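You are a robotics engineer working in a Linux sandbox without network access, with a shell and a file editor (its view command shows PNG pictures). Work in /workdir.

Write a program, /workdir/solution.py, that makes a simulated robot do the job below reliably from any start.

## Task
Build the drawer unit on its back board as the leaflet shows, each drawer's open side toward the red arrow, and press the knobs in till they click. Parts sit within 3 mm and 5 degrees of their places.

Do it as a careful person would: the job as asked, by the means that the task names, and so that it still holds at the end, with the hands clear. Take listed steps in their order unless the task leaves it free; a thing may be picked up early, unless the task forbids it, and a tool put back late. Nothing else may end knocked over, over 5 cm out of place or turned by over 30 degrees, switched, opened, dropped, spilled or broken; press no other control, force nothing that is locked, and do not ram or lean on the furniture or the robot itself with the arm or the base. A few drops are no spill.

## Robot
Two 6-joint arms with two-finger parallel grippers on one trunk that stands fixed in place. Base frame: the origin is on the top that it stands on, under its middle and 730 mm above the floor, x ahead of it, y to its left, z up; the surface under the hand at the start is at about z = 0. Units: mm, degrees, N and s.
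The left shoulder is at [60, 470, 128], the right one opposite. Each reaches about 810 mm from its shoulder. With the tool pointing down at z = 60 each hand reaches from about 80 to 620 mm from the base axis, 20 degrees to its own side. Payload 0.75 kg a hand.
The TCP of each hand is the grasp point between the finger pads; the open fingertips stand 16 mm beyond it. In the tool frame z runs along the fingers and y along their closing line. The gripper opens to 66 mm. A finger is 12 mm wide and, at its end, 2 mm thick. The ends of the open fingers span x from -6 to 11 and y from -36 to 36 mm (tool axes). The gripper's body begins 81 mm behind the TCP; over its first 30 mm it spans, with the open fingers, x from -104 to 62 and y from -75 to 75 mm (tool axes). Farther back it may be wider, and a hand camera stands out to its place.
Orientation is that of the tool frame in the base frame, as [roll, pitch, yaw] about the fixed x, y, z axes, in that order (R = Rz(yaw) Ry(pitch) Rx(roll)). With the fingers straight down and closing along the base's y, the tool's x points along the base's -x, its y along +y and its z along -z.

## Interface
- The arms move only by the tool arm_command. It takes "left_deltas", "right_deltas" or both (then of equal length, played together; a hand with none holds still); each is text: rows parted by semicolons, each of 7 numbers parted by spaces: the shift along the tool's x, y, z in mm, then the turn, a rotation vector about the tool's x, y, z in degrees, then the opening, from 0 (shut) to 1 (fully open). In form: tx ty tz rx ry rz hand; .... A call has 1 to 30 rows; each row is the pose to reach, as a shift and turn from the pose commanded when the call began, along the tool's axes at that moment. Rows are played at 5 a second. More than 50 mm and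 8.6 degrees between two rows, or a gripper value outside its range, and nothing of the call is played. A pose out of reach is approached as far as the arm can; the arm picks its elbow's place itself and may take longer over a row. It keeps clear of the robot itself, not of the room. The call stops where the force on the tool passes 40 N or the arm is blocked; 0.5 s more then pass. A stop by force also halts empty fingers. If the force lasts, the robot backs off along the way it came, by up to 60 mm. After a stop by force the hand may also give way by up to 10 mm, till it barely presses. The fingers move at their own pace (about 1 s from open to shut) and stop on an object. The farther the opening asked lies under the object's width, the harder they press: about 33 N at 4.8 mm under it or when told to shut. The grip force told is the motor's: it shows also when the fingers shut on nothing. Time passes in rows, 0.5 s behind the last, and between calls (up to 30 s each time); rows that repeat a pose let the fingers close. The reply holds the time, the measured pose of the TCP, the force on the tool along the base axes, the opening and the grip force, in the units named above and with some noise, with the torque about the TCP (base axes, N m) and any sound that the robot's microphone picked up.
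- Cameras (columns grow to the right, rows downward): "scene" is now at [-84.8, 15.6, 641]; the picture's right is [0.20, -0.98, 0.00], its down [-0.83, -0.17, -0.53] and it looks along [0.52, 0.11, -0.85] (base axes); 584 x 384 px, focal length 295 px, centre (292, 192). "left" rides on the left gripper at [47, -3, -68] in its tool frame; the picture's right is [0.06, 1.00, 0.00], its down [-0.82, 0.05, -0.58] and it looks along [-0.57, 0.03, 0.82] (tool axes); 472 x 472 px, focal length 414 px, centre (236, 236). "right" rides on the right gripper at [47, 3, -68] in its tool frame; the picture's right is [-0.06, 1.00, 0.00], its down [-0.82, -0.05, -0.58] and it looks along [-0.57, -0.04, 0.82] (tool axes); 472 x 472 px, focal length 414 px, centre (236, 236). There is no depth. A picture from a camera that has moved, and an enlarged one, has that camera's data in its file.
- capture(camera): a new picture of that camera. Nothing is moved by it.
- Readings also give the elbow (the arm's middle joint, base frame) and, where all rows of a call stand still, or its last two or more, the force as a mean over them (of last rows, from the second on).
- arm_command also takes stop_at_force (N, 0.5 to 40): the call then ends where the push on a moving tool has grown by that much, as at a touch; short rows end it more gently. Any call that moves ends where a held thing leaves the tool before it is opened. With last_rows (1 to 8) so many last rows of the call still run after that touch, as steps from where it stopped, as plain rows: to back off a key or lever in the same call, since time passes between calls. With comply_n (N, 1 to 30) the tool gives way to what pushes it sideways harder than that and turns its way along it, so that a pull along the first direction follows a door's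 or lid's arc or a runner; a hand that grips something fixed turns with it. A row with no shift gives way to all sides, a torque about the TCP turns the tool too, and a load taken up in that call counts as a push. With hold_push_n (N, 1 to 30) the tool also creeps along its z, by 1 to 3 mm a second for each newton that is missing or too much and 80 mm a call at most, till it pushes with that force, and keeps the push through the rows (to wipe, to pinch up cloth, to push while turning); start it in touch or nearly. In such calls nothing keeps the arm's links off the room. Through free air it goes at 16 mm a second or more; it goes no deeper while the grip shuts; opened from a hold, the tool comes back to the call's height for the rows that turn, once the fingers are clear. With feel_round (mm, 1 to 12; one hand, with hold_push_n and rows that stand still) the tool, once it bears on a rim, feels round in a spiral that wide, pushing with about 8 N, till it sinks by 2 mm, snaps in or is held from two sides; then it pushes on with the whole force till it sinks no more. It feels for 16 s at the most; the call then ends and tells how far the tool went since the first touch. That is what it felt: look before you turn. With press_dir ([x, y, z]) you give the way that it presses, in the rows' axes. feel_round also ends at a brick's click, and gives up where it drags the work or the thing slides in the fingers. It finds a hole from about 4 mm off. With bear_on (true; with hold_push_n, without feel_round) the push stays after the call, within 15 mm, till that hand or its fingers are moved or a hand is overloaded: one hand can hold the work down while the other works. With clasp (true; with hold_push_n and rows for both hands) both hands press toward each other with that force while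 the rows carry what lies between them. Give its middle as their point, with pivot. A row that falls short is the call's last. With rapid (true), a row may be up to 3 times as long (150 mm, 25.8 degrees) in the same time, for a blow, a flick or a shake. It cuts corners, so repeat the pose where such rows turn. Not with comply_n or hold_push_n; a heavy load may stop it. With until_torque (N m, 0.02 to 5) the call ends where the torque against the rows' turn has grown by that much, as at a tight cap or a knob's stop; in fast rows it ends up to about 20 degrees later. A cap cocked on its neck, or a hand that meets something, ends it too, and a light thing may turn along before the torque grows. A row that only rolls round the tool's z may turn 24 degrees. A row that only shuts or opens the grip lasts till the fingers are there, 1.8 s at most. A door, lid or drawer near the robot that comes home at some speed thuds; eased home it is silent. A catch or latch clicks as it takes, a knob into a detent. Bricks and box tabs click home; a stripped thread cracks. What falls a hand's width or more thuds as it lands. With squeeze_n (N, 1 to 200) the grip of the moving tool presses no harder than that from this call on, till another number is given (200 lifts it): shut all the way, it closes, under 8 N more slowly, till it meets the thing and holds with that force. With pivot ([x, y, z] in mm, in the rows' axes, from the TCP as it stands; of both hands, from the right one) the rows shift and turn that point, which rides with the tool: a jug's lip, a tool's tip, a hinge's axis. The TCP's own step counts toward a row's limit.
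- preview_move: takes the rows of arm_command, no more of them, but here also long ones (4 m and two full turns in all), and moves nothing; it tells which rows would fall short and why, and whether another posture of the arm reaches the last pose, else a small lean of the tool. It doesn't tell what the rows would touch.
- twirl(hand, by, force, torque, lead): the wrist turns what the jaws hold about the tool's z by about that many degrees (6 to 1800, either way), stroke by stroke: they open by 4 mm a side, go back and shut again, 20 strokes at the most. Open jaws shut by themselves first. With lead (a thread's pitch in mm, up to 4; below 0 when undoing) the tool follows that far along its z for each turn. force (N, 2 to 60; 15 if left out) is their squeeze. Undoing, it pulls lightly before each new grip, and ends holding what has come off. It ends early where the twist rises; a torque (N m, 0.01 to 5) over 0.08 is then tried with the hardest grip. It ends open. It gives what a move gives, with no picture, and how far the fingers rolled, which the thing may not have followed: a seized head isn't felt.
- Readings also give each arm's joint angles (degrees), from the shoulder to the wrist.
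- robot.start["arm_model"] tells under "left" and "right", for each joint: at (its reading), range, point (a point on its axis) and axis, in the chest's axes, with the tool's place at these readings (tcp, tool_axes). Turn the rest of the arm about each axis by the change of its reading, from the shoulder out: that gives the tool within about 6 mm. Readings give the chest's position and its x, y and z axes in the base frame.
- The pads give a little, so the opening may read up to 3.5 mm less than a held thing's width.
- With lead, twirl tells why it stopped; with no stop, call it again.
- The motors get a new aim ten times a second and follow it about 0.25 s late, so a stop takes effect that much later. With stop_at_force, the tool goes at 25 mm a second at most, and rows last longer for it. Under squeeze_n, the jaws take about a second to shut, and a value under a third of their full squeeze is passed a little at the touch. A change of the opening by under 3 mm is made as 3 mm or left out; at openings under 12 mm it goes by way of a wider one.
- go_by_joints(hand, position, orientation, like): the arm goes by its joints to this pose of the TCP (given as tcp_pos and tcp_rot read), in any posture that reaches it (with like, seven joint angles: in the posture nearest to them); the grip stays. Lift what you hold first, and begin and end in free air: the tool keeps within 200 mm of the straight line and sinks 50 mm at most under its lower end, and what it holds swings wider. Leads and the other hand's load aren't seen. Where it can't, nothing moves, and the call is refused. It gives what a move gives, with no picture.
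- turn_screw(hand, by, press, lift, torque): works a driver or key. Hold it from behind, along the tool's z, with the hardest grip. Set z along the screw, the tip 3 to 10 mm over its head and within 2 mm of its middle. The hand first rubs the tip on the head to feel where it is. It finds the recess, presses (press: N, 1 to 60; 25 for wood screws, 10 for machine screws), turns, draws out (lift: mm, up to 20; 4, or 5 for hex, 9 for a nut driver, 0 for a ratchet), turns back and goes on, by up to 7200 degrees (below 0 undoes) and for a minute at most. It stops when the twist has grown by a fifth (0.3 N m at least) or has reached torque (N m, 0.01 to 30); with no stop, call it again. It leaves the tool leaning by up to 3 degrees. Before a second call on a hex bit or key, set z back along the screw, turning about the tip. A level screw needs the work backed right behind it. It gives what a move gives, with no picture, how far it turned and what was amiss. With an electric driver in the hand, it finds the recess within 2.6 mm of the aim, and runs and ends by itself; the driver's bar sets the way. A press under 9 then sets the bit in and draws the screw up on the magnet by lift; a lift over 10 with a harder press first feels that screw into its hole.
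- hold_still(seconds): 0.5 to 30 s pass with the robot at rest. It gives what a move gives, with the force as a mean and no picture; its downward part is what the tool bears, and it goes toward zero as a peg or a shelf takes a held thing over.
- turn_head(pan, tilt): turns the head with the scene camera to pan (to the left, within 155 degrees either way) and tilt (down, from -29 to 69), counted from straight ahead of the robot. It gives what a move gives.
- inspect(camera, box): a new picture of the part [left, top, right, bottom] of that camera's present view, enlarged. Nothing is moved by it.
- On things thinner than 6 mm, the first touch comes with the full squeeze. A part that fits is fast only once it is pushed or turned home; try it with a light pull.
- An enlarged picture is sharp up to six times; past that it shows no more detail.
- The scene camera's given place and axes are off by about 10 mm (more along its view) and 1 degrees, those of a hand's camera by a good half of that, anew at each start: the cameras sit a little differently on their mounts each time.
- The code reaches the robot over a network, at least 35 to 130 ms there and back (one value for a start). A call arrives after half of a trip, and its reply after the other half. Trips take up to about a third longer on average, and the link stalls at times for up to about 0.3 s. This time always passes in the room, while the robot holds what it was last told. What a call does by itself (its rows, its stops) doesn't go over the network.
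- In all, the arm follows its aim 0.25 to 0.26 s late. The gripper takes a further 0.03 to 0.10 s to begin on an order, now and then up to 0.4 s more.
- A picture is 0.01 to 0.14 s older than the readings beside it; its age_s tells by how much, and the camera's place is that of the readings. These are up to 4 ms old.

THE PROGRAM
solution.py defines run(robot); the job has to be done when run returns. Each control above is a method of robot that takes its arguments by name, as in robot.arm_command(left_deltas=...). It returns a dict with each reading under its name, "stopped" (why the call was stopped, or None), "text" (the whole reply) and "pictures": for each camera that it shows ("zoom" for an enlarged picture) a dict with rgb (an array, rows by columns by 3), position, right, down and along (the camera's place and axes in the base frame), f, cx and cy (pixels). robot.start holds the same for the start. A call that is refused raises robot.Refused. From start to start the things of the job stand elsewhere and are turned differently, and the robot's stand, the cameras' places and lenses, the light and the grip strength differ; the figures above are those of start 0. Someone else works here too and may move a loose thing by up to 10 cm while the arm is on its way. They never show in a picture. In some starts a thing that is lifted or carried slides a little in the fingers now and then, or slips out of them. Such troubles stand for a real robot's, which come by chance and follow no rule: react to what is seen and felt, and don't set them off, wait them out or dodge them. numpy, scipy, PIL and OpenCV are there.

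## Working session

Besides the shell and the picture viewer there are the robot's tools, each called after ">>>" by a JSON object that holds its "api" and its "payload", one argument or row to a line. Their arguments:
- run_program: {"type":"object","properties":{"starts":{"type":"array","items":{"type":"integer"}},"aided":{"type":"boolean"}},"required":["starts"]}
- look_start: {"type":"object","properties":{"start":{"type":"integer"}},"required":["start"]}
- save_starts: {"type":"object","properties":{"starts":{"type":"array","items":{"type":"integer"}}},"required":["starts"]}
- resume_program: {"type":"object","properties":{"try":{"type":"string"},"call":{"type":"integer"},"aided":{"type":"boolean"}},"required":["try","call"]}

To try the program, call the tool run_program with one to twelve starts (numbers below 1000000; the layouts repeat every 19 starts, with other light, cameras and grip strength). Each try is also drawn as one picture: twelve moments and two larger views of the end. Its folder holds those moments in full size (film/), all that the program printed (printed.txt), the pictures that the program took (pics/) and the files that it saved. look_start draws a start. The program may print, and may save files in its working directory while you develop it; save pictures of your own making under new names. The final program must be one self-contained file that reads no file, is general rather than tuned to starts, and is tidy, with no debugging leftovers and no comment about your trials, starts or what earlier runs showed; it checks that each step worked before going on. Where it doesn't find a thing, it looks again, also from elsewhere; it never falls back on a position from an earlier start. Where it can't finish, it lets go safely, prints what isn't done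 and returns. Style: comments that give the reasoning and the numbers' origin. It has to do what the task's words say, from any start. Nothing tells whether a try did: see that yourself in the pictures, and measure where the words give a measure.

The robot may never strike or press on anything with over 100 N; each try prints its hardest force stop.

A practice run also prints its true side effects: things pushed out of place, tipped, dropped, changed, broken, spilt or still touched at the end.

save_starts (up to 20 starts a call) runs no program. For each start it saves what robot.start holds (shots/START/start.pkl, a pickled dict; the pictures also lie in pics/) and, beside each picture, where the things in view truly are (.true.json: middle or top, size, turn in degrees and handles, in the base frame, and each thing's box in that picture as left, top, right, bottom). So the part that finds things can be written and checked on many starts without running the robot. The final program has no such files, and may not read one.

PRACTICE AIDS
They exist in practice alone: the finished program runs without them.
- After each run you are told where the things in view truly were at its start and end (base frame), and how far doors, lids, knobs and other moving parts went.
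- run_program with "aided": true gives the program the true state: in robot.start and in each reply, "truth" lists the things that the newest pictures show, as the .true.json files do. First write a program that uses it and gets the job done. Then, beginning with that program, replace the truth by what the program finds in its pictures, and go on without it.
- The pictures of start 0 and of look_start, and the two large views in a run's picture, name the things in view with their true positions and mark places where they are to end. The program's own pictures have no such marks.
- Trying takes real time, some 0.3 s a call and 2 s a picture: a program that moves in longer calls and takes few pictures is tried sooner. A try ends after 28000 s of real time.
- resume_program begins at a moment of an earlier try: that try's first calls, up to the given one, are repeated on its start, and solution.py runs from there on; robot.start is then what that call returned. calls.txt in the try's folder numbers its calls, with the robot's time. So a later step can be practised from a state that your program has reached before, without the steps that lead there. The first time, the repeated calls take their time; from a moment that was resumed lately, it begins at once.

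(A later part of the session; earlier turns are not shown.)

```bash
cd /workdir && cat src/c_vision.py src/e_rig.py
```

```text
# ---------------------------------------------------------------- fitting shapes to pictures
class View:
    """A picture and the pose of its camera (x to the right, y down, z along the view)."""

    def __init__(self, picture, T=None):
        self.rgb = np.ascontiguousarray(picture["rgb"][..., :3]).astype(np.float32)
        self.size = np.array(self.rgb.shape[1::-1])
        self.f, self.centre = picture["f"], np.array([picture["cx"], picture["cy"]])
        u, _, vt = np.linalg.svd(np.c_[picture["right"], picture["down"], picture["along"]])
        self.given = pose(picture["position"], u @ vt)
        self.T = self.given if T is None else T
        self.maps = {}

    def pixels(self, local):
        return local[..., :2] / np.maximum(local[..., 2:], 1.0) * self.f + self.centre

    def project(self, points):
        return self.pixels(apply(inv(self.T), points))

    def on_level(self, pixel, z):
        """The point at height z that a pixel shows."""
        ray = self.T[:3, :3] @ np.r_[(np.asarray(pixel) - self.centre) / self.f, 1]
        return self.T[:3, 3] + ray * (z - self.T[2, 3]) / ray[2]

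    def shows(self, pixels, margin=0.0):
        return ((pixels > margin) & (pixels < self.size - margin)).all(-1)

    def colours(self, pixels):
        at = (np.atleast_2d(pixels).reshape(-1, np.shape(pixels)[-2] if np.ndim(pixels) > 1 else 1, 2) - 0.5)
        at = at.astype(np.float32)
        found = cv2.remap(self.rgb, at[..., 0], at[..., 1], cv2.INTER_CUBIC, borderMode=cv2.BORDER_REPLICATE)
        return found.reshape(np.shape(pixels)[:-1] + (3,))

    def edge_maps(self, blur):
        """For 12 directions: near 1 on an edge across that direction, falling off within `blur` pixels."""
        if blur not in self.maps:
            smooth = cv2.GaussianBlur(self.rgb, (0, 0), 0.8)
            gx, gy = (cv2.Sobel(smooth, cv2.CV_32F, i, 1 - i) / 8 for i in (1, 0))
            xx, xy, yy = (gx * gx).sum(2), (gx * gy).sum(2), (gy * gy).sum(2)
            strength, angle = np.sqrt(xx + yy), 0.5 * np.arctan2(2 * xy, xx - yy)
            strength = np.clip((strength - 3) / 12, 0, 1)       # grain stays under 3 levels a pixel
            maps = [strength * np.cos(angle - k * np.pi / 12) ** 16 for k in range(12)]
            self.maps[blur] = np.array([cv2.GaussianBlur(m.astype(np.float32), (0, 0), blur) for m in maps])
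        return self.maps[blur]


def hidden(points, eye, things):
    """Which of the points lie behind a box of the things, as seen from the eye."""
    behind = np.zeros(len(points), bool)
    for thing in things:
        local = inv(thing.T)
        start = apply(local, points)
        step = apply(local, eye) - start
        step[abs(step) < 1e-9] = 1e-9
        boxes = np.reshape(thing.shape.boxes, (-1, 2, 1, 3))
        a, b = (boxes[:, 0] - start) / step, (boxes[:, 1] - start) / step
        behind |= (np.maximum(np.minimum(a, b).max(2), 0) < np.minimum(np.maximum(a, b).min(2), 1)).any(0)
    return behind


def visible_edges(view, camera, shape, T, others=(), spacing=3.0):
    """Points and directions (in the shape's frame) of the edges that the camera sees of a shape at T."""
    relative = inv(camera) @ T
    eye = inv(relative)[:3, 3]
    point, along, first, second, rounding = np.split(shape.samples, [3, 6, 9, 12], axis=1)
    sight = unit(eye - point)
    facing = np.c_[(first * sight).sum(1), (second * sight).sum(1)]
    # A rounded edge shows where the line of sight grazes it, or, between two faces in view, at its middle.
    between = unit(first + second)
    grazing = unit(np.cross(along, sight))
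    grazing *= np.sign((grazing * between).sum(1, keepdims=True))
    outline = facing.min(1, keepdims=True) < 0
    seen = point + np.maximum(rounding, 0) * (np.where(outline, grazing, between) - first - second)
    local = apply(relative, seen)
    keep = np.where(rounding < 0, outline & (facing.max(1, keepdims=True) > 0), facing.max(1, keepdims=True) > 0.04)[:, 0]
    keep &= (local[:, 2] > 15) & view.shows(view.pixels(local), 4)
    keep &= np.linalg.norm(np.cross(along, sight), axis=1) > 0.15
    index = np.flatnonzero(keep)
    cells = np.floor(view.pixels(local[index]) / spacing).astype(int)
    index = index[np.unique(cells[:, 0] * 4096 + cells[:, 1], return_index=True)[1]]
    clear = apply(T, point[index] + 0.15 * between[index] + 0.3 * sight[index])
    index = index[~hidden(clear, camera[:3, 3], [Thing("", shape, T), *others])]
    return seen[index], along[index]


def image_normals(view, relative, points, along):
    pixels = view.pixels(apply(relative, points))
    tangent = unit(view.pixels(apply(relative, points + 0.1 * along)) - pixels)
    return pixels, np.c_[-tangent[:, 1], tangent[:, 0]]


def find_edges(view, pixels, normals, reach):
    """How far along each normal the nearest good edge lies, and its contrast (0 where there is none)."""
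    if not len(pixels):
        return np.zeros((2, 0))
    steps, reach = np.arange(-np.ceil(reach.max()) - 2.5, np.ceil(reach.max()) + 2.6, 0.5), reach[:, None]
    line = pixels[:, None] + steps[:, None] * normals[:, None]
    sideways = np.c_[normals[:, 1], -normals[:, 0]][:, None]
    profile = sum(view.colours(line + k * sideways) for k in (-1.2, 0, 1.2)) / 3
    slope = np.linalg.norm(gaussian_filter1d(profile, 1.4, axis=1, order=1), axis=2) * 2
    peak = np.zeros(slope.shape, bool)
    peak[:, 1:-1] = (slope[:, 1:-1] >= slope[:, :-2]) & (slope[:, 1:-1] > slope[:, 2:])
    merit = np.sqrt(slope) * peak * (abs(steps) <= reach) * np.exp(-0.5 * (steps / reach) ** 2)
    rows, best = np.arange(len(pixels)), np.clip(merit.argmax(1), 1, len(steps) - 2)
    before, top, after = (slope[rows, best + k] for k in (-1, 0, 1))
    offset = steps[best] + 0.25 * (before - after) / np.minimum(before - 2 * top + after, -1e-6)
    return offset, np.where((merit[rows, best] > 0) & (top > 6), top, 0.0)


class Fit:
    """Finds the numbers x that lay shapes on the edges in pictures.

    links: (view, shape, place, others), where place(x) gives the camera's and the shape's pose.
    spread: how far each number is expected to lie from 0.
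    """

    def __init__(self, links, spread, reaches=(6, 4, 2.5, 1.5), start=None):
        self.links, self.spread = links, np.array(spread, float)
        self.x = np.zeros(len(spread)) if start is None else np.array(start, float)
        for reach in reaches:
            self.match(reach)
            for _ in range(3):
                self.improve(max(0.35, reach / 4))
        self.match(reaches[-1])
        on_edge = [abs(miss) < 0.8 for miss in np.split(self.misses(self.x), np.cumsum([len(m[0]) for m in self.matches])[:-1])]
        self.hits = np.array([each.sum() for each in on_edge])
        self.share = self.hits.sum() / max(1, self.expected.sum())
        # To choose between fits: edges found count for a fit, and edges missed against it.
        self.merit = np.concatenate([m[4][each] for m, each in zip(self.matches, on_edge)]).sum() - 0.6 * self.votes

    def match(self, reach):
        self.matches, self.expected, self.votes = [], np.zeros(len(self.links), int), 0.0
        for k, (view, shape, place, others) in enumerate(self.links):
            camera, T = place(self.x)
            points, along = visible_edges(view, camera, shape, T, others)
            pixels, normals = image_normals(view, inv(camera) @ T, points, along)
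            # The shapes are true to about a third of a millimetre, which is more than a pixel close to a camera.
            coarse = np.maximum(0.35 * view.f / apply(inv(camera) @ T, points)[:, 2], 1.0)
            offset, contrast = find_edges(view, pixels, normals, np.maximum(reach, 1.5 * coarse))
            # The points of one straight edge share their error, so together they count as 12 at the most.
            lines = np.round(np.c_[9 * along, np.cross(points, along) / 3]) @ 101.0 ** np.arange(6)
            _, line, counts = np.unique(lines, return_inverse=True, return_counts=True)
            votes, good = 1 / (1 + counts[line] / 12), contrast > 0
            self.expected[k], self.votes = len(points), self.votes + votes.sum()
            self.matches.append((points[good], (pixels + offset[:, None] * normals)[good],
                                 (normals / coarse[:, None])[good], np.minimum(contrast[good] / 25, 1.0), votes[good]))

    def misses(self, x):
        result = []
        for (view, _, place, _), (points, pixels, normals, *_) in zip(self.links, self.matches):
            camera, T = place(x)
            result.append(((view.pixels(apply(inv(camera) @ T, points)) - pixels) * normals).sum(1))
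        return np.concatenate(result)

    def improve(self, tolerance):
        miss = self.misses(self.x)
        slopes = np.stack([(self.misses(self.x + 1e-3 * e) - miss) / 1e-3 for e in np.eye(len(self.x))], 1)
        # An edge of good contrast is found to about 0.8 pixels.
        weight = np.concatenate([m[3] * m[4] for m in self.matches]) / (1 + (miss / tolerance) ** 2) / 0.8 ** 2
        self.covariance = np.linalg.inv((slopes.T * weight) @ slopes + np.diag(self.spread ** -2))
        self.x = self.x - self.covariance @ ((slopes.T * weight) @ miss + self.x / self.spread ** 2)


def edge_scores(view, relatives, points, along, blur):
    """The mean edge strength under a shape's points, for each of many poses in the camera's frame."""
    maps, relatives, scores = view.edge_maps(blur), np.asarray(relatives, np.float32), []
    ends = np.r_[np.c_[points, np.ones(len(points))], np.c_[along, np.zeros(len(points))]].T.astype(np.float32)
    for part in np.array_split(relatives, 1 + len(relatives) // 400):
        (x, dx), (y, dy), (z, dz) = (np.hsplit(part[:, k] @ ends, 2) for k in range(3))
        x, y = x / np.maximum(z, 1), y / np.maximum(z, 1)
        direction = (np.arctan2(dx - x * dz, y * dz - dy) * np.float32(12 / np.pi) + 24.5).astype(np.int32) % 12
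        column, row = ((v * np.float32(view.f) + np.float32(c)).astype(np.int32) for v, c in zip((x, y), view.centre))
        inside = (column > 0) & (column < view.size[0]) & (row > 0) & (row < view.size[1])
        scores.append((maps.take((direction * view.size[1] + row) * view.size[0] + column, mode="clip") * inside).mean(1))
    return np.concatenate(scores)


def search(view, shape, T, reach, yaws, step, count=1, apart=40.0):
    """The poses, shifted from T by up to reach along x and y and turned by the yaws, that best fall on edges."""
    offsets = np.mgrid[-reach[0]:reach[0] + 1:step, -reach[1]:reach[1] + 1:step, :1].reshape(3, -1).T
    offsets = offsets[view.shows(view.project(T[:3, 3] + offsets))]
    pixel = np.linalg.norm(T[:3, 3] - view.T[:3, 3]) / view.f
    blur = float(np.clip(round(0.6 * step / pixel), 1, 6))
    scores, turned = np.zeros((len(yaws), len(offsets))), [pose(T[:3, 3], (turn(z=yaw) @ T)[:3, :3]) for yaw in yaws]
    for k, each in enumerate(turned):
        points, along = visible_edges(view, view.T, shape, each, (), 2 * blur)
        relatives = np.tile(inv(view.T) @ each, (len(offsets), 1, 1))
        relatives[:, :3, 3] += offsets @ view.T[:3, :3]
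        if len(points) and len(offsets):
            scores[k] = edge_scores(view, relatives, points[::1 + len(points) // 90], along[::1 + len(points) // 90], blur)
    found = []
    while len(found) < count and scores.size and scores.max() > 0:
        k, best = np.unravel_index(scores.argmax(), scores.shape)
        found.append(shift(*offsets[best]) @ turned[k])
        scores[:, np.linalg.norm(offsets - offsets[best], axis=1) < apart] = 0
    return found


def likeliest(views, thing, poses, others, count=4):
    """Those of many poses near a thing's own that best fall on edges in the views, and that differ by 5 mm or more."""
    poses, scores, found = np.asarray(poses), np.zeros(len(poses)), []
    for view in views:
        points, along = visible_edges(view, view.T, thing.shape, thing.T, others, 6)
        if len(points) > 10:
            sparse = slice(None, None, 1 + len(points) // 150)
            score = edge_scores(view, inv(view.T) @ poses, points[sparse], along[sparse], 4.0)
            scores += (score - score.mean()) / (score.std() + 1e-9)
    corners = poses[:, :3] @ np.insert(thing.shape.corners(), 3, 1, axis=1).T
    while len(found) < count and scores.max() > -np.inf:
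        found.append(poses[scores.argmax()])
        scores[abs(corners - corners[scores.argmax()]).max((1, 2)) < 5] = -np.inf
    return found


def slid(T, x, y, yaw):
    """A pose moved over the table, and turned about the vertical through its own origin."""
    return pose(T[:3, 3] + [x, y, 0], (turn(z=yaw) @ T)[:3, :3])


def settle(view, shape, T, others=(), reaches=(5, 3, 2, 1.5)):
    """Slides a shape over the table onto the edges near it; gives the share of its edges found, and its pose."""
    fit = Fit([(view, shape, lambda x: (view.T, slid(T, *x)), others)], [8, 8, 10], reaches)
    return fit.share * (fit.hits[0] >= 12), slid(T, *fit.x)


def aim_view(view, things, others, reach):
    """The camera poses, up to `reach` pixels off the view's own, from which the things' edges best fall on edges."""
    edges = [visible_edges(view, view.T, t.shape, t.T, [o for o in things + others if o is not t], 8) for t in things]
    points = np.concatenate([apply(t.T, e[0]) for t, e in zip(things, edges)])
    along = np.concatenate([e[1] @ t.T[:3, :3].T for t, e in zip(things, edges)])
    if len(points) < 20:
        return []
    step, sparse = reach / 22, slice(None, None, 1 + len(points) // 200)
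    # Turning the camera stands in for shifting it sideways, too; the roll and the distance are off in proportion.
    trials = np.mgrid[-22:23, -22:23, -3:4, -1:2].reshape(4, -1).T
    relatives = np.tile(np.eye(4), (len(trials), 1, 1))
    relatives[:, :3, :3] = Rotation.from_rotvec(trials[:, :3] * [1, 1, 3.5] * step / view.f).as_matrix()
    relatives[:, 2, 3] = trials[:, 3] * 3 * step
    relatives = relatives @ inv(view.T)
    scores, found = edge_scores(view, relatives, points[sparse], along[sparse], max(2.0, round(0.7 * step))), []
    for _ in range(3):
        found.append(inv(relatives[scores.argmax()]))
        scores[abs(trials - trials[scores.argmax()])[:, :2].max(1) < 3] = 0
    return found


def blobs(mask, least):
    """Middle, area and mask of each patch of a mask."""
    count, labels, stats, middles = cv2.connectedComponentsWithStats(mask.astype(np.uint8))
    return [(middles[i] + 0.5, stats[i, 4], labels == i) for i in range(1, count) if stats[i, 4] >= least]


# ---------------------------------------------------------------- the robot as a whole
class Trouble(Exception):
    """A step did not work."""


def clearance(points, things, enough=30.0):
    """The least distance from the points to the things' boxes; below 0 where they are inside."""
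    for thing in things:
        local, boxes = apply(inv(thing.T), points), np.array(thing.shape.boxes)
        local = local[((local > boxes[:, 0].min(0) - enough) & (local < boxes[:, 1].max(0) + enough)).all(1)]
        if len(local):
            outside = np.maximum(boxes[:, :1] - local, local - boxes[:, 1:])
            enough = min(enough, (np.linalg.norm(np.maximum(outside, 0), axis=2) + np.minimum(outside.max(2), 0)).min())
    return enough


@lru_cache(maxsize=None)
def slides(step):
    """Ways in which a thing can move between the pads: along the tool's x and z, and round its y."""
    return np.array([shift(x * step, 0, z * step) @ turn(y=angle)
                     for x in range(-8, 9) for z in range(-6, 13) for angle in range(-27, 28, 3)])


class Rig:
    """Both arms and the cameras, and the things on the table that they have to keep clear of."""

    def __init__(self, robot):
        self.robot = robot
        self.left, self.right = self.arms = [Arm(side, robot.start) for side in ("left", "right")]
        self.scene = View(robot.start["pictures"]["scene"])
        self.things = [Thing("pole", POLE, np.eye(4))]
        self.calibration = np.zeros(27)

    def other(self, arm):
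        return self.right if arm is self.left else self.left

    def besides(self, *things):
        return [each for each in self.things if each not in things]

    # ---- moving
    def send(self, arm, aims, **options):
        """Plays joint commands; gives all that the robot told."""
        told = ""
        for part in np.array_split(aims, (len(aims) + 29) // 30):
            try:
                reply = self.robot.arm_command(**{arm.side + "_deltas": arm.rows(part)}, **options)
            except self.robot.Refused as refusal:
                reply = dict(self.robot.hold_still(seconds=0.5), stopped=str(refusal))
            cut = reply["stopped"] or ("out of reach" in reply["text"] and "a row was out of reach")
            for each in self.arms:
                each.read(reply, lost=each is arm and bool(cut))
            if cut:
                raise Trouble("the %s arm stopped: %s" % (arm.side, cut))
            told += reply["text"]
        return told

    def move(self, arm, *goals, pace=1.0, settle=True):
        """Moves the tool along straight lines."""
        path = arm.path(goals, pace=pace)
        if path is None:
            raise Trouble("the %s hand can't reach a pose" % arm.side)
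        self.send(arm, arm.aims(path, settle))

    def press(self, arm, steps):
        path = arm.pressing_path(steps)
        if path is None:
            raise Trouble("the %s hand can't reach a pose" % arm.side)
        return self.send(arm, arm.aims(path, settle=False))

    def room(self, arm, q, opening, held=None):
        """How far the arm at some readings, with what it holds, stays from the table, the things and the other hand."""
        hand, forearm, _ = arm.body(q, opening)
        points = [apply(hand.T, hand.shape.cloud()), apply(forearm.T, LINK.cloud(18))]
        if held:
            points.append(apply(hand.T @ held.T, held.shape.cloud()))
        points, other = np.concatenate(points), self.other(arm)
        return min(clearance(points, self.things + other.body(other.q, other.opening)[:1]),
                   points[:, 2].min() + 5)          # touching the mat does no harm

    def travel(self, arm, goal, settle=True):
        """Swings the arm to a pose in free air, as high over the things between as it has to."""
        def room(q):
            return self.room(arm, q, max(arm.opening, arm.aim_opening * (not arm.held)), arm.held)

        arm.trim = arm.base
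        q = arm.reach(goal)
        if q is not None:
            ends = room(arm.q) - 2, room(q) - 2
            for margin, hump in ((m, h) for m in (25, 10) for h in (0, 3, 6, 10, 15, 22, 30)):
                path = arm.swing(q, hump)
                path = [arm.q] + [each for a, b in zip([arm.q] + path, path) for each in ((a + b) / 2, b)]
                # The margin asked for grows by 3 mm a half row from what there is at either end.
                if all(room(each) > min(margin, ends[0] + 3 * k - 6, ends[1] + 3 * (len(path) - k) - 9)
                       for k, each in enumerate(path)):
                    self.send(arm, arm.aims(path[2::2], settle))
                    return
        raise Trouble("the %s arm has no free way" % arm.side)

    def park(self, arm):
        """Takes the arm out of the other's way and out of the scene camera's sight of the work."""
        spot = shift(*arm.shoulder + [240, 0, 132])
        if np.linalg.norm(arm.tool[:3, 3] - spot[:3, 3]) > 50:
            self.travel(arm, spot @ DOWN)

    def grip(self, arm, opening, rows=6, **options):
        arm.aim_opening = opening
        self.send(arm, [arm.q + arm.sag(arm.q)] * rows, **options)

    # ---- looking
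    def hand_view(self, arm):
        view = View(self.robot.capture(camera=arm.side)["pictures"][arm.side])
        if not arm.looked:          # the pictures of the start were taken on the move
            arm.mount = arm.given_mount = inv(arm.reading) @ view.given
            arm.looked = True
        # The picture tells the camera's pose by the readings at that moment, more finely than a move's reply.
        slopes, miss = arm.toward(arm.q, view.given @ inv(arm.given_mount))
        arm.q = arm.q + np.linalg.solve(slopes.T @ slopes + 1e-4 * np.eye(6), slopes.T @ miss)
        view.T = arm.tool @ arm.mount
        return view

    def scene_view(self, points, margin=3):
        """An enlarged scene picture that holds the points."""
        pixels = self.scene.project(points)
        low = np.clip(pixels.min(0) - margin, 0, self.scene.size - 20)
        high = np.clip(pixels.max(0) + margin, low + 20, self.scene.size)
        reply = self.robot.inspect(camera="scene", box=[int(v) for v in (*low, *high)])
        return View(reply["pictures"]["zoom"], self.scene.T)

    def measure(self, arm, loose=(), scene=True, trials=()):
        """Fits things near the hand, the held thing and the hand's own error to fresh pictures; gives if all were found.

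        loose: pairs of a thing and how far it may be off, as a step in its frame.
        trials: other poses to try for the last of them. A held thing is tried as if it had slid between the pads.
        """
        views = [self.hand_view(arm)]
        things, slacks = [thing for thing, _ in loose], [slack for _, slack in loose]
        pad = arm.tool @ shift(*PAD - [0, 0, 6])
        if arm.held:
            size = np.ptp(arm.held.shape.corners(), axis=0).max()
            things.append(arm.load)
            slacks.append((2, 0.5, 2, 0.7, max(1.5, 130 / size), 0.7))      # between the pads a thing slides and swivels
            trials = pad @ slides(min(2.5, size / 26)) @ inv(pad) @ arm.load.T
        if scene:
            views.append(self.scene_view(np.concatenate([t.corners for t in things]), margin=8))
        blinds = [t for t in self.besides(*things) if t.name != "leaflet"
                  and np.linalg.norm(t.T[:2, 3] - things[0].T[:2, 3]) < 250] + arm.blinds
        # The calibration leaves 1 to 2 mm and a quarter degree.
        spread = np.r_[1.2, 1.2, 1.5, 0.5, 0.5, 0.5, np.ravel(slacks)]

        def attempt(last, reaches):
            starts = [Thing(t.name, t.shape, T) for t, T in zip(things, [t.T for t in things[:-1]] + [last])]

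            @lru_cache(maxsize=1)
            def poses(*x):
                steps = np.zeros(len(spread))
                steps[spread > 0] = x
                error, *steps = [from_step(step) for step in steps.reshape(-1, 6)]
                found = [t.T @ step for t, step in zip(starts, steps)]
                if arm.held:
                    found[-1] = pad @ error @ steps[-1] @ inv(pad) @ last
                return [pad @ error @ inv(pad) @ views[0].T, self.scene.T] + found

            fit = Fit([(view, t.shape, lambda x, i=i, k=k: (poses(*x)[i], poses(*x)[2 + k]),
                        blinds + [o for o in starts if o is not t])
                       for k, t in enumerate(starts) for i, view in enumerate(views)], spread[spread > 0], reaches)
            hits, expected = (counts.reshape(len(things), -1).sum(1) for counts in (fit.hits, fit.expected))
            # A fit that is far from what was expected has to be clearly better.
            moved = np.linalg.norm(apply(last, things[-1].shape.corners()) - things[-1].corners, axis=1).mean()
            surprise = ((fit.x / fit.spread) ** 2).sum() + (moved / 1.5) ** 2
            merit = fit.merit - 3 * np.log1p(surprise / 4)
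            note('  measure', [t.name for t in things], fit.hits, fit.expected, fit.x, round(merit))
            return merit, hits / np.maximum(expected, 20), poses(*fit.x)

        results = [attempt(things[-1].T, reaches) for reaches in ((5, 4, 2.5, 1.5), (14, 11, 8, 6, 4, 2.5, 1.5))]
        if max(shares[-1] for _, shares, _ in results) < 0.8 and len(trials):
            results += [attempt(T, (8, 6, 4, 2.5, 1.5)) for T in likeliest(views, things[-1], trials, blinds + things[:-1])]
        _, shares, (camera, _, *found) = max(results, key=lambda result: result[0])
        if shares.min() < 0.55:
            return False
        arm.trim = camera @ inv(views[0].T) @ arm.trim
        for thing, T in zip(things, found):
            thing.T = T
        if arm.held:
            arm.held.T = inv(arm.tool) @ found[-1]
        return True

    # ---- calibrating
    def looking_at(self, arm, point, turned, height):
        """The upright tool pose at a height from which the hand's camera sees a point just above the fingers."""
        x, y, _ = point - arm.shoulder
        tool = turn(z=np.degrees(np.arctan2(y, x)) + turned) @ DOWN
        camera = tool @ arm.given_mount
        sight = camera[:3, :3] @ unit([0, -0.12, 1])
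        return shift(*(point + sight * (height + camera[2, 3] - point[2]) / sight[2] - camera[:3, 3])) @ tool

    def fit_fingers(self, arm, view):
        """Where the camera sits on the hand, from the fingers in its picture."""
        fingers = finger_shape(arm.opening)
        points, along = visible_edges(view, arm.given_mount, fingers, np.eye(4))
        trials = np.array([shift(x, y) for x in range(-18, 19) for y in range(-18, 19)])
        found = []
        for ahead in range(-30, 31, 2):
            relatives = shift(z=ahead) @ trials @ inv(arm.given_mount)
            scores = edge_scores(view, relatives, points[::3], along[::3], 2.0)
            found.append((scores.max(), inv(relatives[scores.argmax()])))
        fits = [(Fit([(view, fingers, lambda x: (mount @ from_step(x), np.eye(4)), ())], [5, 5, 5, 0.8, 0.8, 0.8]), mount)
                for _, mount in sorted(found, key=lambda f: -f[0])[:5]]
        fit, mount = max(fits, key=lambda f: f[0].share)
        note('  fingers', fit.share, to_step(inv(arm.given_mount) @ mount @ from_step(fit.x)))
        if fit.share > 0.8:
            arm.finger_fits.append((mount @ from_step(fit.x), fit.covariance))

    def sight(self, arm):
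        """Takes a hand picture of the things and calibrates with it; gives whether they were found."""
        view = self.hand_view(arm)
        if len(arm.finger_fits) < 2:
            self.fit_fingers(arm, view)
            self.calibrate()
            view.T = arm.tool @ arm.mount
        things = [t for t in self.things if t.name not in ("pole", "leaflet")
                  and view.shows(view.project(apply(t.T, t.shape.samples[::9, :3]))).mean() > 0.1]
        # Uncalibrated, the camera may point 6 degrees off and stand 30 mm off, which makes 130 pixels.
        for start in aim_view(view, things, arm.blinds, 130 if len(arm.sightings) < 2 else 60) if things else ():
            camera = lru_cache(maxsize=1)(lambda *x: start @ from_step(x))
            links = [(view, t.shape, lambda x, t=t: (camera(*x), t.T), [o for o in things if o is not t] + arm.blinds)
                     for t in things]
            fit = Fit(links, [15, 15, 15, 4, 4, 4], (20, 16, 13, 10, 7, 4, 2.5, 1.5))
            note('  sight', arm.side, fit.share, fit.hits.sum(), to_step(inv(camera(*fit.x)) @ view.T))
            if fit.share > 0.65 and fit.hits.sum() > 200:
                arm.sightings.append((arm.q, camera(*fit.x), fit.covariance))
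                self.calibrate()
                return True
        return False

    def calibrate(self):
        """The robot's place, the joints' offsets and the cameras' mounts that explain all sightings best."""
        slack = np.diag([0.5, 0.5, 0.5, 0.1, 0.1, 0.1]) ** 2        # what play in the joints leaves unexplained
        # By the interface: 10 mm and a degree for the scene camera, 2 to 6 degrees at a hand, half the first for a mount.
        spread = np.r_[12, 12, 1, [2, 0.8, 1, 2, 1.5, 3, 6, 6, 10, 0.6, 0.6, 0.6] * 2]

        def whitened(seen, reckoned, covariance):
            return np.linalg.solve(np.linalg.cholesky(covariance), to_step(inv(seen) @ reckoned))

        def misses(x):
            self.calibration, parts = x, [x / spread]
            for arm, own in zip(self.arms, x[3:].reshape(2, 12)):
                arm.base = arm.trim = flat(*x[:3])
                arm.offsets, arm.mount = own[:6], arm.given_mount @ from_step(own[6:])
                parts += [whitened(mount, arm.mount, covariance + slack / 9) for mount, covariance in arm.finger_fits]
                parts += [whitened(camera, arm.tool_at(q) @ arm.mount, covariance + slack) for q, camera, covariance in arm.sightings]
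            return np.concatenate(parts)

        x = least_squares(misses, self.calibration, max_nfev=6).x
        r = misses(least_squares(misses, x, loss="cauchy", f_scale=3, max_nfev=8).x)
        note('  calibration', self.calibration[:3], self.left.offsets, self.right.offsets, abs(r[27:]).max(initial=0))
        self.things[0].T = self.left.base
```

```bash
cd /workdir && cat src/f_find.py src/g_kinds.py src/h_survey.py
```

```text
# ---------------------------------------------------------------- finding things in a picture
def best_of(view, shape, poses, others=()):
    """The share and pose of the best fit among some poses."""
    return max([settle(view, shape, T, others) for T in poses], key=lambda fit: fit[0], default=(0.0, None))


def inside(point, thing, margin=0.0):
    """Whether a point lies over a thing's footprint."""
    corners, local = thing.shape.corners(), apply(inv(thing.T), point)
    return ((local > corners.min(0) - margin) & (local < corners.max(0) + margin))[:2].all()


def find_drawers(view, others, wanted, closer):
    """Drawers that stand on their backs; closer(points) gives a better view. The hole tells a front's way round."""
    def free(T):
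        return not any(inside(T[:3, 3], thing, 20 * (thing.name != "drawer")) for thing in others + drawers) \
            and not hidden(apply(T, [[0, 0, FRONT_TOP]]), view.T[:3, 3], others)[0]

    def either_way(view, poses):
        return best_of(view, DRAWER_FRONT, [T @ turn(z=yaw) for T in poses for yaw in (0, 180)])

    drawers = []
    poses = search(view, DRAWER_FRONT, shift(280, -20), (320, 380), np.arange(0, 360, 12), 4, count=60, apart=30)
    for share, T in sorted((either_way(view, [T]) for T in list(filter(free, poses))[:20]), key=lambda fit: -fit[0])[:wanted + 4]:
        if len(drawers) < wanted and share > 0.5 and free(T):
            near = closer(apply(T, DRAWER.corners()))
            share, T = either_way(near, [T] + search(near, DRAWER_FRONT, T, (16, 16), np.arange(0, 360, 5), 2, count=2, apart=5))
            note('  front', share, T[:2, 3])
            if share > 0.65 and free(T) and settle(near, DRAWER, T, others + drawers, (2, 1.5))[0] > 0.55:
                drawers.append(Thing("drawer", DRAWER, T))
                drawers[-1].view = near
    for drawer in drawers:
        ratio = shade(drawer.view, drawer, others + [each for each in drawers if each is not drawer])
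        note('  shade', float(ratio))
        drawer.colour = "dark" if ratio < 0.62 else "pale" if ratio > 0.74 else None
        del drawer.view
    return drawers


def shade(view, drawer, others):
    """How bright a front's rim is beside the pale wall under it. Glare can whiten the front's face, but not its rim."""
    ratios, eye = [], view.T[:3, 3]
    # Of the open side only the walls' edges show, so it serves only where no other side does.
    for yaw, depth, along in ((90, 28.5, 19), (-90, 28.5, 19), (180, 23.5, 23), (0, 23.5, 26)):
        side = drawer.T @ turn(z=yaw)
        if unit(eye - apply(side, [0, 0, 82])) @ side[:3, 1] > 0.12 and (yaw or not ratios):
            rim, wall = (apply(side, [[x, y, z] for x in np.linspace(-along, along, 7 if yaw else 2)])
                         for y, z in ((depth + 2.1, 81), (depth + 0.1, 45)))
            free = ~hidden(wall, eye, others)
            ratios += list((view.colours(view.project(rim)).sum(1) / view.colours(view.project(wall)).sum(1))[free])
    return np.median(ratios) if ratios else np.nan


def brass(rgb):
    """Brass is a far deeper yellow than any of the woods."""
    red, green, blue = np.moveaxis(rgb + 1.0, -1, 0)
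    return (blue < 0.42 * red) & (green > 0.55 * red) & (green < 1.05 * red) & (red > 35)


def find_knobs(view, others, blinds):
    """Knobs that lie on the table or stand in their strip."""
    found, pixel = [], np.linalg.norm(view.on_level(view.size / 2, 0) - view.T[:3, 3]) / view.f
    mask = brass(cv2.GaussianBlur(view.rgb, (0, 0), 1.0))
    for middle, area, _ in blobs(mask, 50 / pixel ** 2):
        reach = [np.sqrt(area) * pixel * 0.6 + 4] * 2
        for rest, yaws, height in ((LYING, np.arange(0, 360, 15), 9), (STANDING, [0], 30)):
            spot = view.on_level(middle, height) * [1, 1, 0]
            under = [thing.shape for thing in others if inside(spot, thing, 0 if rest is LYING else -5)]
            if under == ([] if rest is LYING else [STRIP]):
                frame = Shape().add(KNOB, rest)
                for T in search(view, frame, shift(*spot), reach, yaws, 1.5, count=4, apart=4):
                    share, T = settle(view, frame, T, others + blinds, (4, 2.5, 1.5))
                    found.append((share, T @ rest))
    knobs = []
    for share, T in sorted(found, key=lambda f: -f[0]):
        head = apply(T, [0, 0, 20])
        if share > 0.5 and all(np.linalg.norm(apply(knob.T, [0, 0, 20]) - head) > 16 for knob in knobs):
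            knobs.append(Thing("knob", KNOB, T))
            knobs[-1].share = share
    return knobs


# ---------------------------------------------------------------- how each kind of part is held and put in
Grip = namedtuple("Grip", "cost T width opening")       # T: the tool in the part's frame


def grips(point, depth, width, gap, tilts, flips=(0, 180), cost=0.0):
    """Grips across a part's y, the fingertips `depth` beyond a point and open by `gap` on each side.

    Leaning the hand lengthens the arm's reach, but takes room: each degree off the first tilt has a cost.
    """
    return [Grip(cost + 0.4 * abs(tilt - tilts[0]),
                 shift(*point) @ turn(y=tilt) @ turn(z=flip) @ DOWN @ shift(*[0, 0, depth] - PAD),
                 width, min(width + 2 * gap, FULL_OPENING)) for tilt in tilts for flip in flips]


TILTS = (0, 10, -10, 20, -20, 30, -30, 40, -40)


def board_grips(thickness, top, depth, offsets):
    return [grip for x in offsets
            for grip in grips((x, 0, top - depth), 0, thickness, 7, TILTS, cost=0.3 * (abs(x) - abs(offsets[0])))]


# A knob that is held at 45 degrees to its axis can be taken lying and put in standing; the hand's camera is then on
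# the side of the head, since the other side of the hand is too bulky to go near the table. The grips across it serve
# only to fetch a knob from a tight spot: by the head, by the peg, or end to end.
KNOB_GRIPS = grips((0, 0, 20), 4.5, 18, 6, (45, 40, 50, 30, 15), (0,))
for gap, cost in ((6, 0), (3, 4)):
    KNOB_GRIPS += grips((0, 0, 20), 5, 18, gap, (90, 75, 105), cost=cost) + grips((0, 0, 2), 5, 8, gap, (90,), cost=cost + 8) \
        + grips((0, 0, 13), 5, KNOB_TOP, gap, (90,), (90, -90), cost + 6)


class Kind:
    """A kind of part that goes straight down into a slot, cell or hole with half a millimetre of play.

    The arm is good to about 1 mm only. So the part is leant until one lower corner leads, that corner is dipped
    well inside the opening and drawn against its walls, and the part is righted about it while the walls guide it.
    An entry is a list of phases, with a fresh look after each, and a phase is a list of rows. A row is: that corner's
    shift along and across the part (from its place, outward) and its height over the rim; the roll and pitch; how far
    the other end trails across; the push along, across and up in N; where the push acts (1 at the corner, -1 at the
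    other end); and the rows of time that the step takes.

    rim, pauses, drops: the heights over its seat at which the part enters, at which it is looked at on its way
    down, and from which it may be left to slide home where the fingers have no room to follow.
    """

    def __init__(self, name, shape, half, rim, entry, grips, pauses=(), drops=(0,), sides=(1, -1), rest=np.eye(4)):
        self.name, self.shape, self.half, self.rim, self.entry = name, shape, half, rim, entry
        self.pauses, self.drops = pauses, drops
        self.corners = [np.array([i * half[0], j * half[1], 0]) for i in (1, -1) for j in sides]
        self.grips = sorted(grips, key=lambda grip: grip.cost)
        self.rest = rest                # how it is set down on the table

    def step(self, target, corner, along, across, up, roll=0, pitch=0, trail=0, push=(0, 0, 0), where=0, rows=1):
        """The part's pose for an entry row, with the push, its point and the rows."""
        i, j = np.sign(corner[:2])
        T = target @ shift(*(corner + [i * along, j * across, self.rim + up])) \
            @ turn(z=i * j * np.degrees(trail / (2 * self.half[0]))) @ turn(y=i * pitch) @ turn(x=-j * roll) @ shift(*-corner)
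        return T, target[:3, :3] @ (np.array(push) * [i, j, 1]), apply(T, corner * [where, 1, 1]), rows

    def level(self, height, push=(0, 0, -1), rows=1):
        """The row that holds the part straight over its seat."""
        return 0, 0, height - self.rim, 0, 0, 0, push, 0, rows

    def height(self, offset):
        """How high the part's highest lower corner is, from its pose as seen from its seat."""
        return max(apply(offset, [corner, -corner])[:, 2].max() for corner in self.corners)

    def fault(self, phase, offset, corner):
        """0 if a phase of the entry has worked; else by how much to shift it along, outward, at the next try."""
        along, across, up = (apply(offset, corner) - corner) * [*np.sign(corner[:2]), 1] - [0, 0, self.rim]
        if phase < len(self.entry) - 1:
            # The corner has stayed on top of the wall, or has gone down beside the notch and on past it.
            return -1.3 if up > -1.2 else 1.3 if across > 2.2 else 0
        # The other end has stayed on top, or the part is shifted by over two thirds of a notch's depth.
        return 0.8 if self.height(offset) > self.rim - 2.5 else -0.3 * along if abs(along) > 2.6 else 0

    def alike(self, T):
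        """The poses that look the same as T. A lying knob may be gripped aslant, to keep one finger off a wall."""
        if self.shape is not KNOB:
            return [T]
        if lean(T) < 45:
            return [T @ turn(z=spin) for spin in range(0, 360, 30)]
        upward = T @ turn(z=np.degrees(np.arctan2(T[2, 1], T[2, 0])))
        return [upward @ turn(z=spin) for spin in (0, 20, -20)]


# Rolled by 12 degrees, a 12 mm board wedges 3.6 mm deep in its groove, with both lower edges under the rim.
GROOVE_ENTRY = [[(-5, -4.5, 5, 12, 4, 0, (0, 0, 0), 1, 3),
                 (-5, -4, -1.5, 12, 4, 0, (0, 0, -1), 1, 3),
                 (-4, 0, -3, 10, 4, 0, (0, 1.2, -2), 1, 3),
                 (-3, 0, -4, 0, 4, 0, (0, 1.2, -2), 1, 5),
                 (0, 0, -4, 0, 3.5, 0, (1, 1.2, -2), 1, 3),
                 (0, 0, -5, 0, 0, 0, (1, 0.8, -2), 1, 5),
                 (0, 0, -8, 0, 0, 0, (0.3, 0, -3), 0, 3),
                 (0, 0, -8, 0, 0, 0, (0, 0, -3), 0, 2)]]


def notch_entry(half, roll, pitch, out, push):
    """Into two notches, one end after the other; between them the leading end goes `out` and presses by `push`.

    The first touch swivels a long board between the pads, so it is looked at again before the other end goes down.
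    """
    aside = 0.75 * half + 0.3
    # The corner is dipped without a push, since in free air a newton moves the soft arm by 3 to 4 mm.
    return [[(-1.4, -aside, 3, roll, pitch, 0, (0, 0, 0), 1, 2),
             (-1.4, -aside, -3, roll, pitch, 0, (0, 0, 0), 1, 4),
             (-1.4, -aside / 2, -2.7, roll, pitch, 0, (0, 0.2, -0.7), 1, 2),
             (-1.4, 0, -2.7, roll, pitch, 0, (0, 1, -1), 1, 3)],
            [(out, 0, -2.7, roll, pitch * 0.6, aside * 0.7, (push, 0.7, -0.7), 1, 3),
             (out, 0, -2.7, roll, 0.3, aside * 0.7, (push, 0.7, -1), 0.3, 3),
             (out, 0, -2.7, roll, -0.2, 0, (push, 1.3, -1.5), -0.3, 3),
             (out, 0, -4, 0, 0, 0, (push, 1, -1.5), 0, 6)]
            # Swept to and fro, an end that has missed its notch still finds it.
            + [(out / 2, 0, -6, 0, 0, 0, (0, side, -1), -0.4, 3) for side in (-1, 1)]
            + [(0, 0, -8, 0, 0, 0, (0, 0, -0.5), 0, 2)]]


CELL_ENTRY = [[(-2.5, -2.5, 5, 7, 6, 0, (0, 0, 0), 1, 3),
               (-2.5, -2.5, -3, 7, 6, 0, (0, 0, -0.5), 1, 3),
               (0, 0, -5, 7, 6, 0, (0.8, 0.8, -1), 1, 4),
               (0, 0, -6, 0, 0, 0, (0.7, 0.7, -1.5), 1, 5),
               (0.5, 0.5, -9, 0, 0, 0, (0, 0, -1), 0, 3)]]

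# A hole is countersunk, so a peg finds it by itself from 2 mm off; it is drawn round a small circle to find it from more.
HOLE_ENTRY = [[(0, 0, 3, 0, 0, 0, (0, 0, 0), 0, 3), (0, 0, -2, 0, 0, 0, (0, 0, -1), 0, 3)]
              + [(0, 0, -3, 0, 0, 0, (x, y, -1.5), 0, 1) for x, y in ((1, 0), (0, 1), (-1, 0), (0, -1), (1, 0))]
              + [(0, 0, -5, 0, 0, 0, (0, 0, -3), 0, 4)]]

# A side board leans outward at a touch, so what goes between the two is shifted by a third of a notch's depth;
# the cross boards stand fast. These lead with their inner edge, since a push outward would tip a side board.
SIDES = Kind("side board", SIDE_BOARD, (71, 6), GROOVE_DEPTH, GROOVE_ENTRY, board_grips(12, 83, 28, (0, 14, -14, 28, -28, 42, -42)))
CROSSES = Kind("cross board", CROSS_BOARD, (96.5, 6), 83, notch_entry(6, 12, 3, 1.2, 0),
               board_grips(12, 83, 28, (0, 20, -20)), (40,), (0, 5), sides=(1,))
LONGS = Kind("long divider", LONG_DIVIDER, (96.5, 3), WALL_TOP, notch_entry(3, 15, 3, 1.2, 0),
             board_grips(6, 75, 28, (0,)), (40,), (0, 8, 16))
# A short divider's slot meets the long one's at half height.
SHORTS = Kind("short divider", SHORT_DIVIDER, (54.5, 3), WALL_TOP, notch_entry(3, 15, 5, 0, 1),
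              board_grips(6, 75, 22, (26, -26)), (28,), (0, 8, 16, 24))
# A drawer is let go while the fingers are still clear of its neighbours' fronts, and slides down by itself.
DRAWERS = Kind("drawer", DRAWER, (28.5, 23.5), WALL_TOP, CELL_ENTRY,
               grips((0, 0, FRONT_TOP - 13), 0, 51, 7.5, TILTS) + grips((0, 0, FRONT_TOP - 10), 0, 51, 4, TILTS, cost=8),
               drops=(6, 12, 18, 24))
KNOBS = Kind("knob", KNOB, (3, 3), PEG, HOLE_ENTRY, KNOB_GRIPS, sides=(1,), rest=LYING)

# The leaflet's steps 2 to 7. Each place comes with all the ways round in which a part may take it.
Step = namedtuple("Step", "kind places colour", defaults=[None])
CELLS = [("dark" if (column + row) % 2 == 0 else "pale", shift(64 * (column - 1), 27 - 54 * row))
         for row in (0, 1) for column in (0, 1, 2)]
STEPS = [Step(SIDES, [flat(s * SIDE_X, 0, 90 * s, -GROOVE_DEPTH)]) for s in (1, -1)] \
    + [Step(CROSSES, [flat(0, s * CROSS_Y, 90 + 90 * s, -GROOVE_DEPTH)]) for s in (1, -1)] \
    + [Step(LONGS, [flat(0, 0, yaw) for yaw in (0, 180)])] \
    + [Step(SHORTS, [flat(s * DIVIDER_X, 0, yaw) for yaw in (90, -90)]) for s in (1, -1)] \
    + [Step(DRAWERS, [cell], colour) for colour, cell in CELLS] \
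    + [Step(KNOBS, KNOBS.alike(cell @ shift(0, HOLE_Y, FRONT_TOP - PEG))) for _, cell in CELLS]


# ---------------------------------------------------------------- knowing what is where
def region(x, y, z):
    return np.array([[i, j, k] for i in x for j in y for k in z], float)


class Bench(Rig):
    """Finds the things on the table, and finds them again when they have been moved."""

    def __init__(self, robot):
        super().__init__(robot)
        self.unit, self.done = None, []

    def named(self, name):
        return [thing for thing in self.things if thing.name == name]

    def left_over(self, kind, colour=None):
        """How many parts of a kind are still to go in."""
        return sum(step.kind is kind and colour in (None, step.colour) for step in STEPS[len(self.done):])

    def prepare(self):
        self.robot.turn_head(pan=0, tilt=58)
        for arm in self.arms[::-1]:
            self.park(arm)
        self.scene = View(self.robot.capture(camera="scene")["pictures"]["scene"])
        self.find_back_board()
        self.find_fixtures()
        self.find_drawers()
        strip = self.named("strip")[0].T[:3, 3]
        drawers = np.mean([each.T[:3, 3] for each in self.named("drawer")] + [strip] * 3, axis=0)
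        self.learn(self.right, [drawers + [0, 0, 30], strip + [0, -60, 0]])
        self.learn(self.left, [apply(self.unit.T, [0, 12, 0]), self.named("cross board")[0].T[:3, 3] + [40, 0, 50]])

    def find_back_board(self):
        """Finds the back board, and by its known size the scene camera's true height and lean."""
        for T in search(self.scene, BACK_BOARD, flat(290, 50, 0, BACK_THICK), (240, 380), np.arange(0, 360, 6), 7, count=3):
            view = self.scene_view(apply(T, BACK_BOARD.corners()), margin=12)
            T = settle(view, BACK_BOARD, T, reaches=(16, 12, 8, 5))[1]
            fit = Fit([(view, BACK_BOARD, lambda x: (view.T @ from_step(x), T), ())], [10, 10, 20, 1.5, 1.5, 1.5],
                      (10, 7, 4, 2.5, 1.5))
            note('back board', fit.share, T[:2, 3], heading(T), fit.x)
            if fit.share > 0.75:
                self.scene.T = view.T @ from_step(fit.x)
                self.unit = Thing("unit", BACK_BOARD, T)
                self.things.append(self.unit)
                return
        raise Trouble("the back board isn't to be seen")

    def find_fixtures(self):
        for name, shape, T, reach in (("rack", RACK, shift(330, 330), (150, 270)),
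                                      ("leaflet", LEAFLET, shift(520, 50) @ LEAFLET_LEAN, (90, 280)),
                                      ("tray", TRAY, shift(330, -420), (120, 220)),
                                      ("strip", STRIP, shift(330, -250), (120, 220))):
            poses = search(self.scene, shape, T, reach, np.arange(-9, 9.1, 1.5), 4, count=3, apart=15)
            share, T = best_of(self.scene, shape, poses)
            if share > 0.5 and name != "leaflet":
                share, T = settle(self.scene_view(apply(T, shape.corners()), margin=6), shape, T)
            note(name, share, T[:2, 3], heading(T))
            if share > 0.5 and name == "rack":
                self.things += [Thing(*board, T @ place) for board, place in zip(RACK_ORDER, RACK_PLACES)]
            elif share > 0.5:
                self.things.append(Thing(name, shape, T))

    def look_from(self, arm, point, turned, height):
        """Brings a hand's camera over a point; gives whether there is room and reach for that."""
        tool = self.looking_at(arm, point, turned, height)
        q = arm.reach(tool)
        if q is None or arm.stretch(tool) > FULL_STRETCH - 10 or self.room(arm, q, FULL_OPENING) < 25:
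            return False
        self.park(self.other(arm))
        arm.aim_opening = FULL_OPENING
        self.travel(arm, tool)
        return True

    def learn(self, arm, points):
        """Calibrates an arm: it looks at the first point from three sides, and once at each further one."""
        for point, wanted in zip(points, range(3, 9)):
            for turned in (0, 60, -60, 30, -30, 90, -90):
                if len(arm.sightings) < wanted and self.look_from(arm, point, turned, 200):
                    self.sight(arm)
        if len(arm.sightings) < 2:
            raise Trouble("the %s hand's camera doesn't find the things" % arm.side)

    def find_again(self, thing):
        """Looks for a thing where it was, and up to 12 cm round there; gives whether it was found."""
        others = self.besides(thing)
        share, T = settle(self.scene_view(thing.corners, margin=8), thing.shape, thing.T, others, (10, 7, 4, 2.5, 1.5))
        if share < 0.7:
            view = self.scene_view(thing.corners, margin=60)
            found = best_of(view, thing.shape, search(view, thing.shape, thing.T, (120, 120), np.arange(-60, 61, 4), 4, 3, 12))[1]
            if found is not None:
                view = self.scene_view(apply(found, thing.shape.corners()), margin=8)
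                share, T = max((share, T), settle(view, thing.shape, found, others, (8, 5, 3, 1.5)), key=lambda fit: fit[0])
        note('again', thing.name, share, to_step(inv(thing.T) @ T))
        if share > 0.55:
            thing.T = T
        return share > 0.55

    def find_drawers(self):
        self.things = self.besides(*self.named("drawer"))
        # The whole table first; while some are missing, its quarters, enlarged more.
        quarters = [(x, y) for x in ((-20, 310), (230, 570)) for y in ((-330, 30), (-50, 300))]
        for x, y in [((-20, 570), (-250, 250))] + quarters:
            wanted = self.left_over(DRAWERS) - len(self.named("drawer")) - any(arm.held and arm.held.shape is DRAWER for arm in self.arms)
            if wanted > 0:
                self.things += find_drawers(self.scene_view(region(x, y, (0, 90))), list(self.things), wanted, self.scene_view)
        # Where one colour is complete, those whose colour isn't clear have the other.
        for colour, rest in (("dark", "pale"), ("pale", "dark")):
            if sum(each.colour == colour for each in self.named("drawer")) == self.left_over(DRAWERS, colour):
                for each in self.named("drawer"):
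                    each.colour = each.colour or rest
        note('drawers', [(d.T[:2, 3].round(), round(heading(d.T)), d.colour) for d in self.named("drawer")])

    def find_knobs(self):
        """The scene camera shows where there is brass; a hand's camera, from near by, how each knob lies."""
        self.things = self.besides(*self.named("knob"))
        for arm in self.arms:
            self.park(arm)
        strip, points = self.named("strip")[0].T, []
        for corners in (apply(strip, region((-150, 190), (-120, 30), (0, 30))), region((40, 560), (-350, 400), (0, 30))):
            view = self.scene_view(corners)
            least = 60 * (view.f / 750) ** 2        # a quarter of a knob's head
            points += [view.on_level(middle, 15) for middle, _, _ in blobs(brass(cv2.GaussianBlur(view.rgb, (0, 0), 0.7)), least)]
        points += list(apply(strip, [[x, -35, 15] for x in (-110, 0, 110)]))
        note('brass', np.round(points)[:, :2].tolist())
        looked = []
        for point in points:
            if len(self.named("knob")) >= self.left_over(KNOBS):
                break
            if any(inside(point, each, 3) for each in self.things if each.name in ("tray", "unit", "knob")) \
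                    or any(np.linalg.norm(point - each) < 25 for each in looked):
                continue
            looked.append(point)
            arm = min(self.arms, key=lambda arm: np.linalg.norm(point - arm.shoulder))
            if any(self.look_from(arm, point, turned, height) for height in (90, 170) for turned in (0, 90, -90)):
                for knob in find_knobs(self.hand_view(arm), self.besides(*self.named("knob")), arm.blinds):
                    if all(np.linalg.norm(apply(knob.T, [0, 0, 20]) - apply(each.T, [0, 0, 20])) > 15 for each in self.named("knob")):
                        note('  knob', knob.T[:3, 3], knob.T[:3, 2], knob.share)
                        self.things.append(knob)

    def survey(self):
        """Looks at all that may have been moved."""
        for arm in self.arms:
            self.park(arm)
        if not self.find_again(self.unit):
            raise Trouble("the unit isn't to be seen")
        for thing in list(self.things):
            if thing.name.endswith(("board", "divider")) and not self.find_again(thing):
                self.things.remove(thing)
        if self.left_over(DRAWERS):
            self.find_drawers()
        self.things = self.besides(*self.named("knob"))
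```

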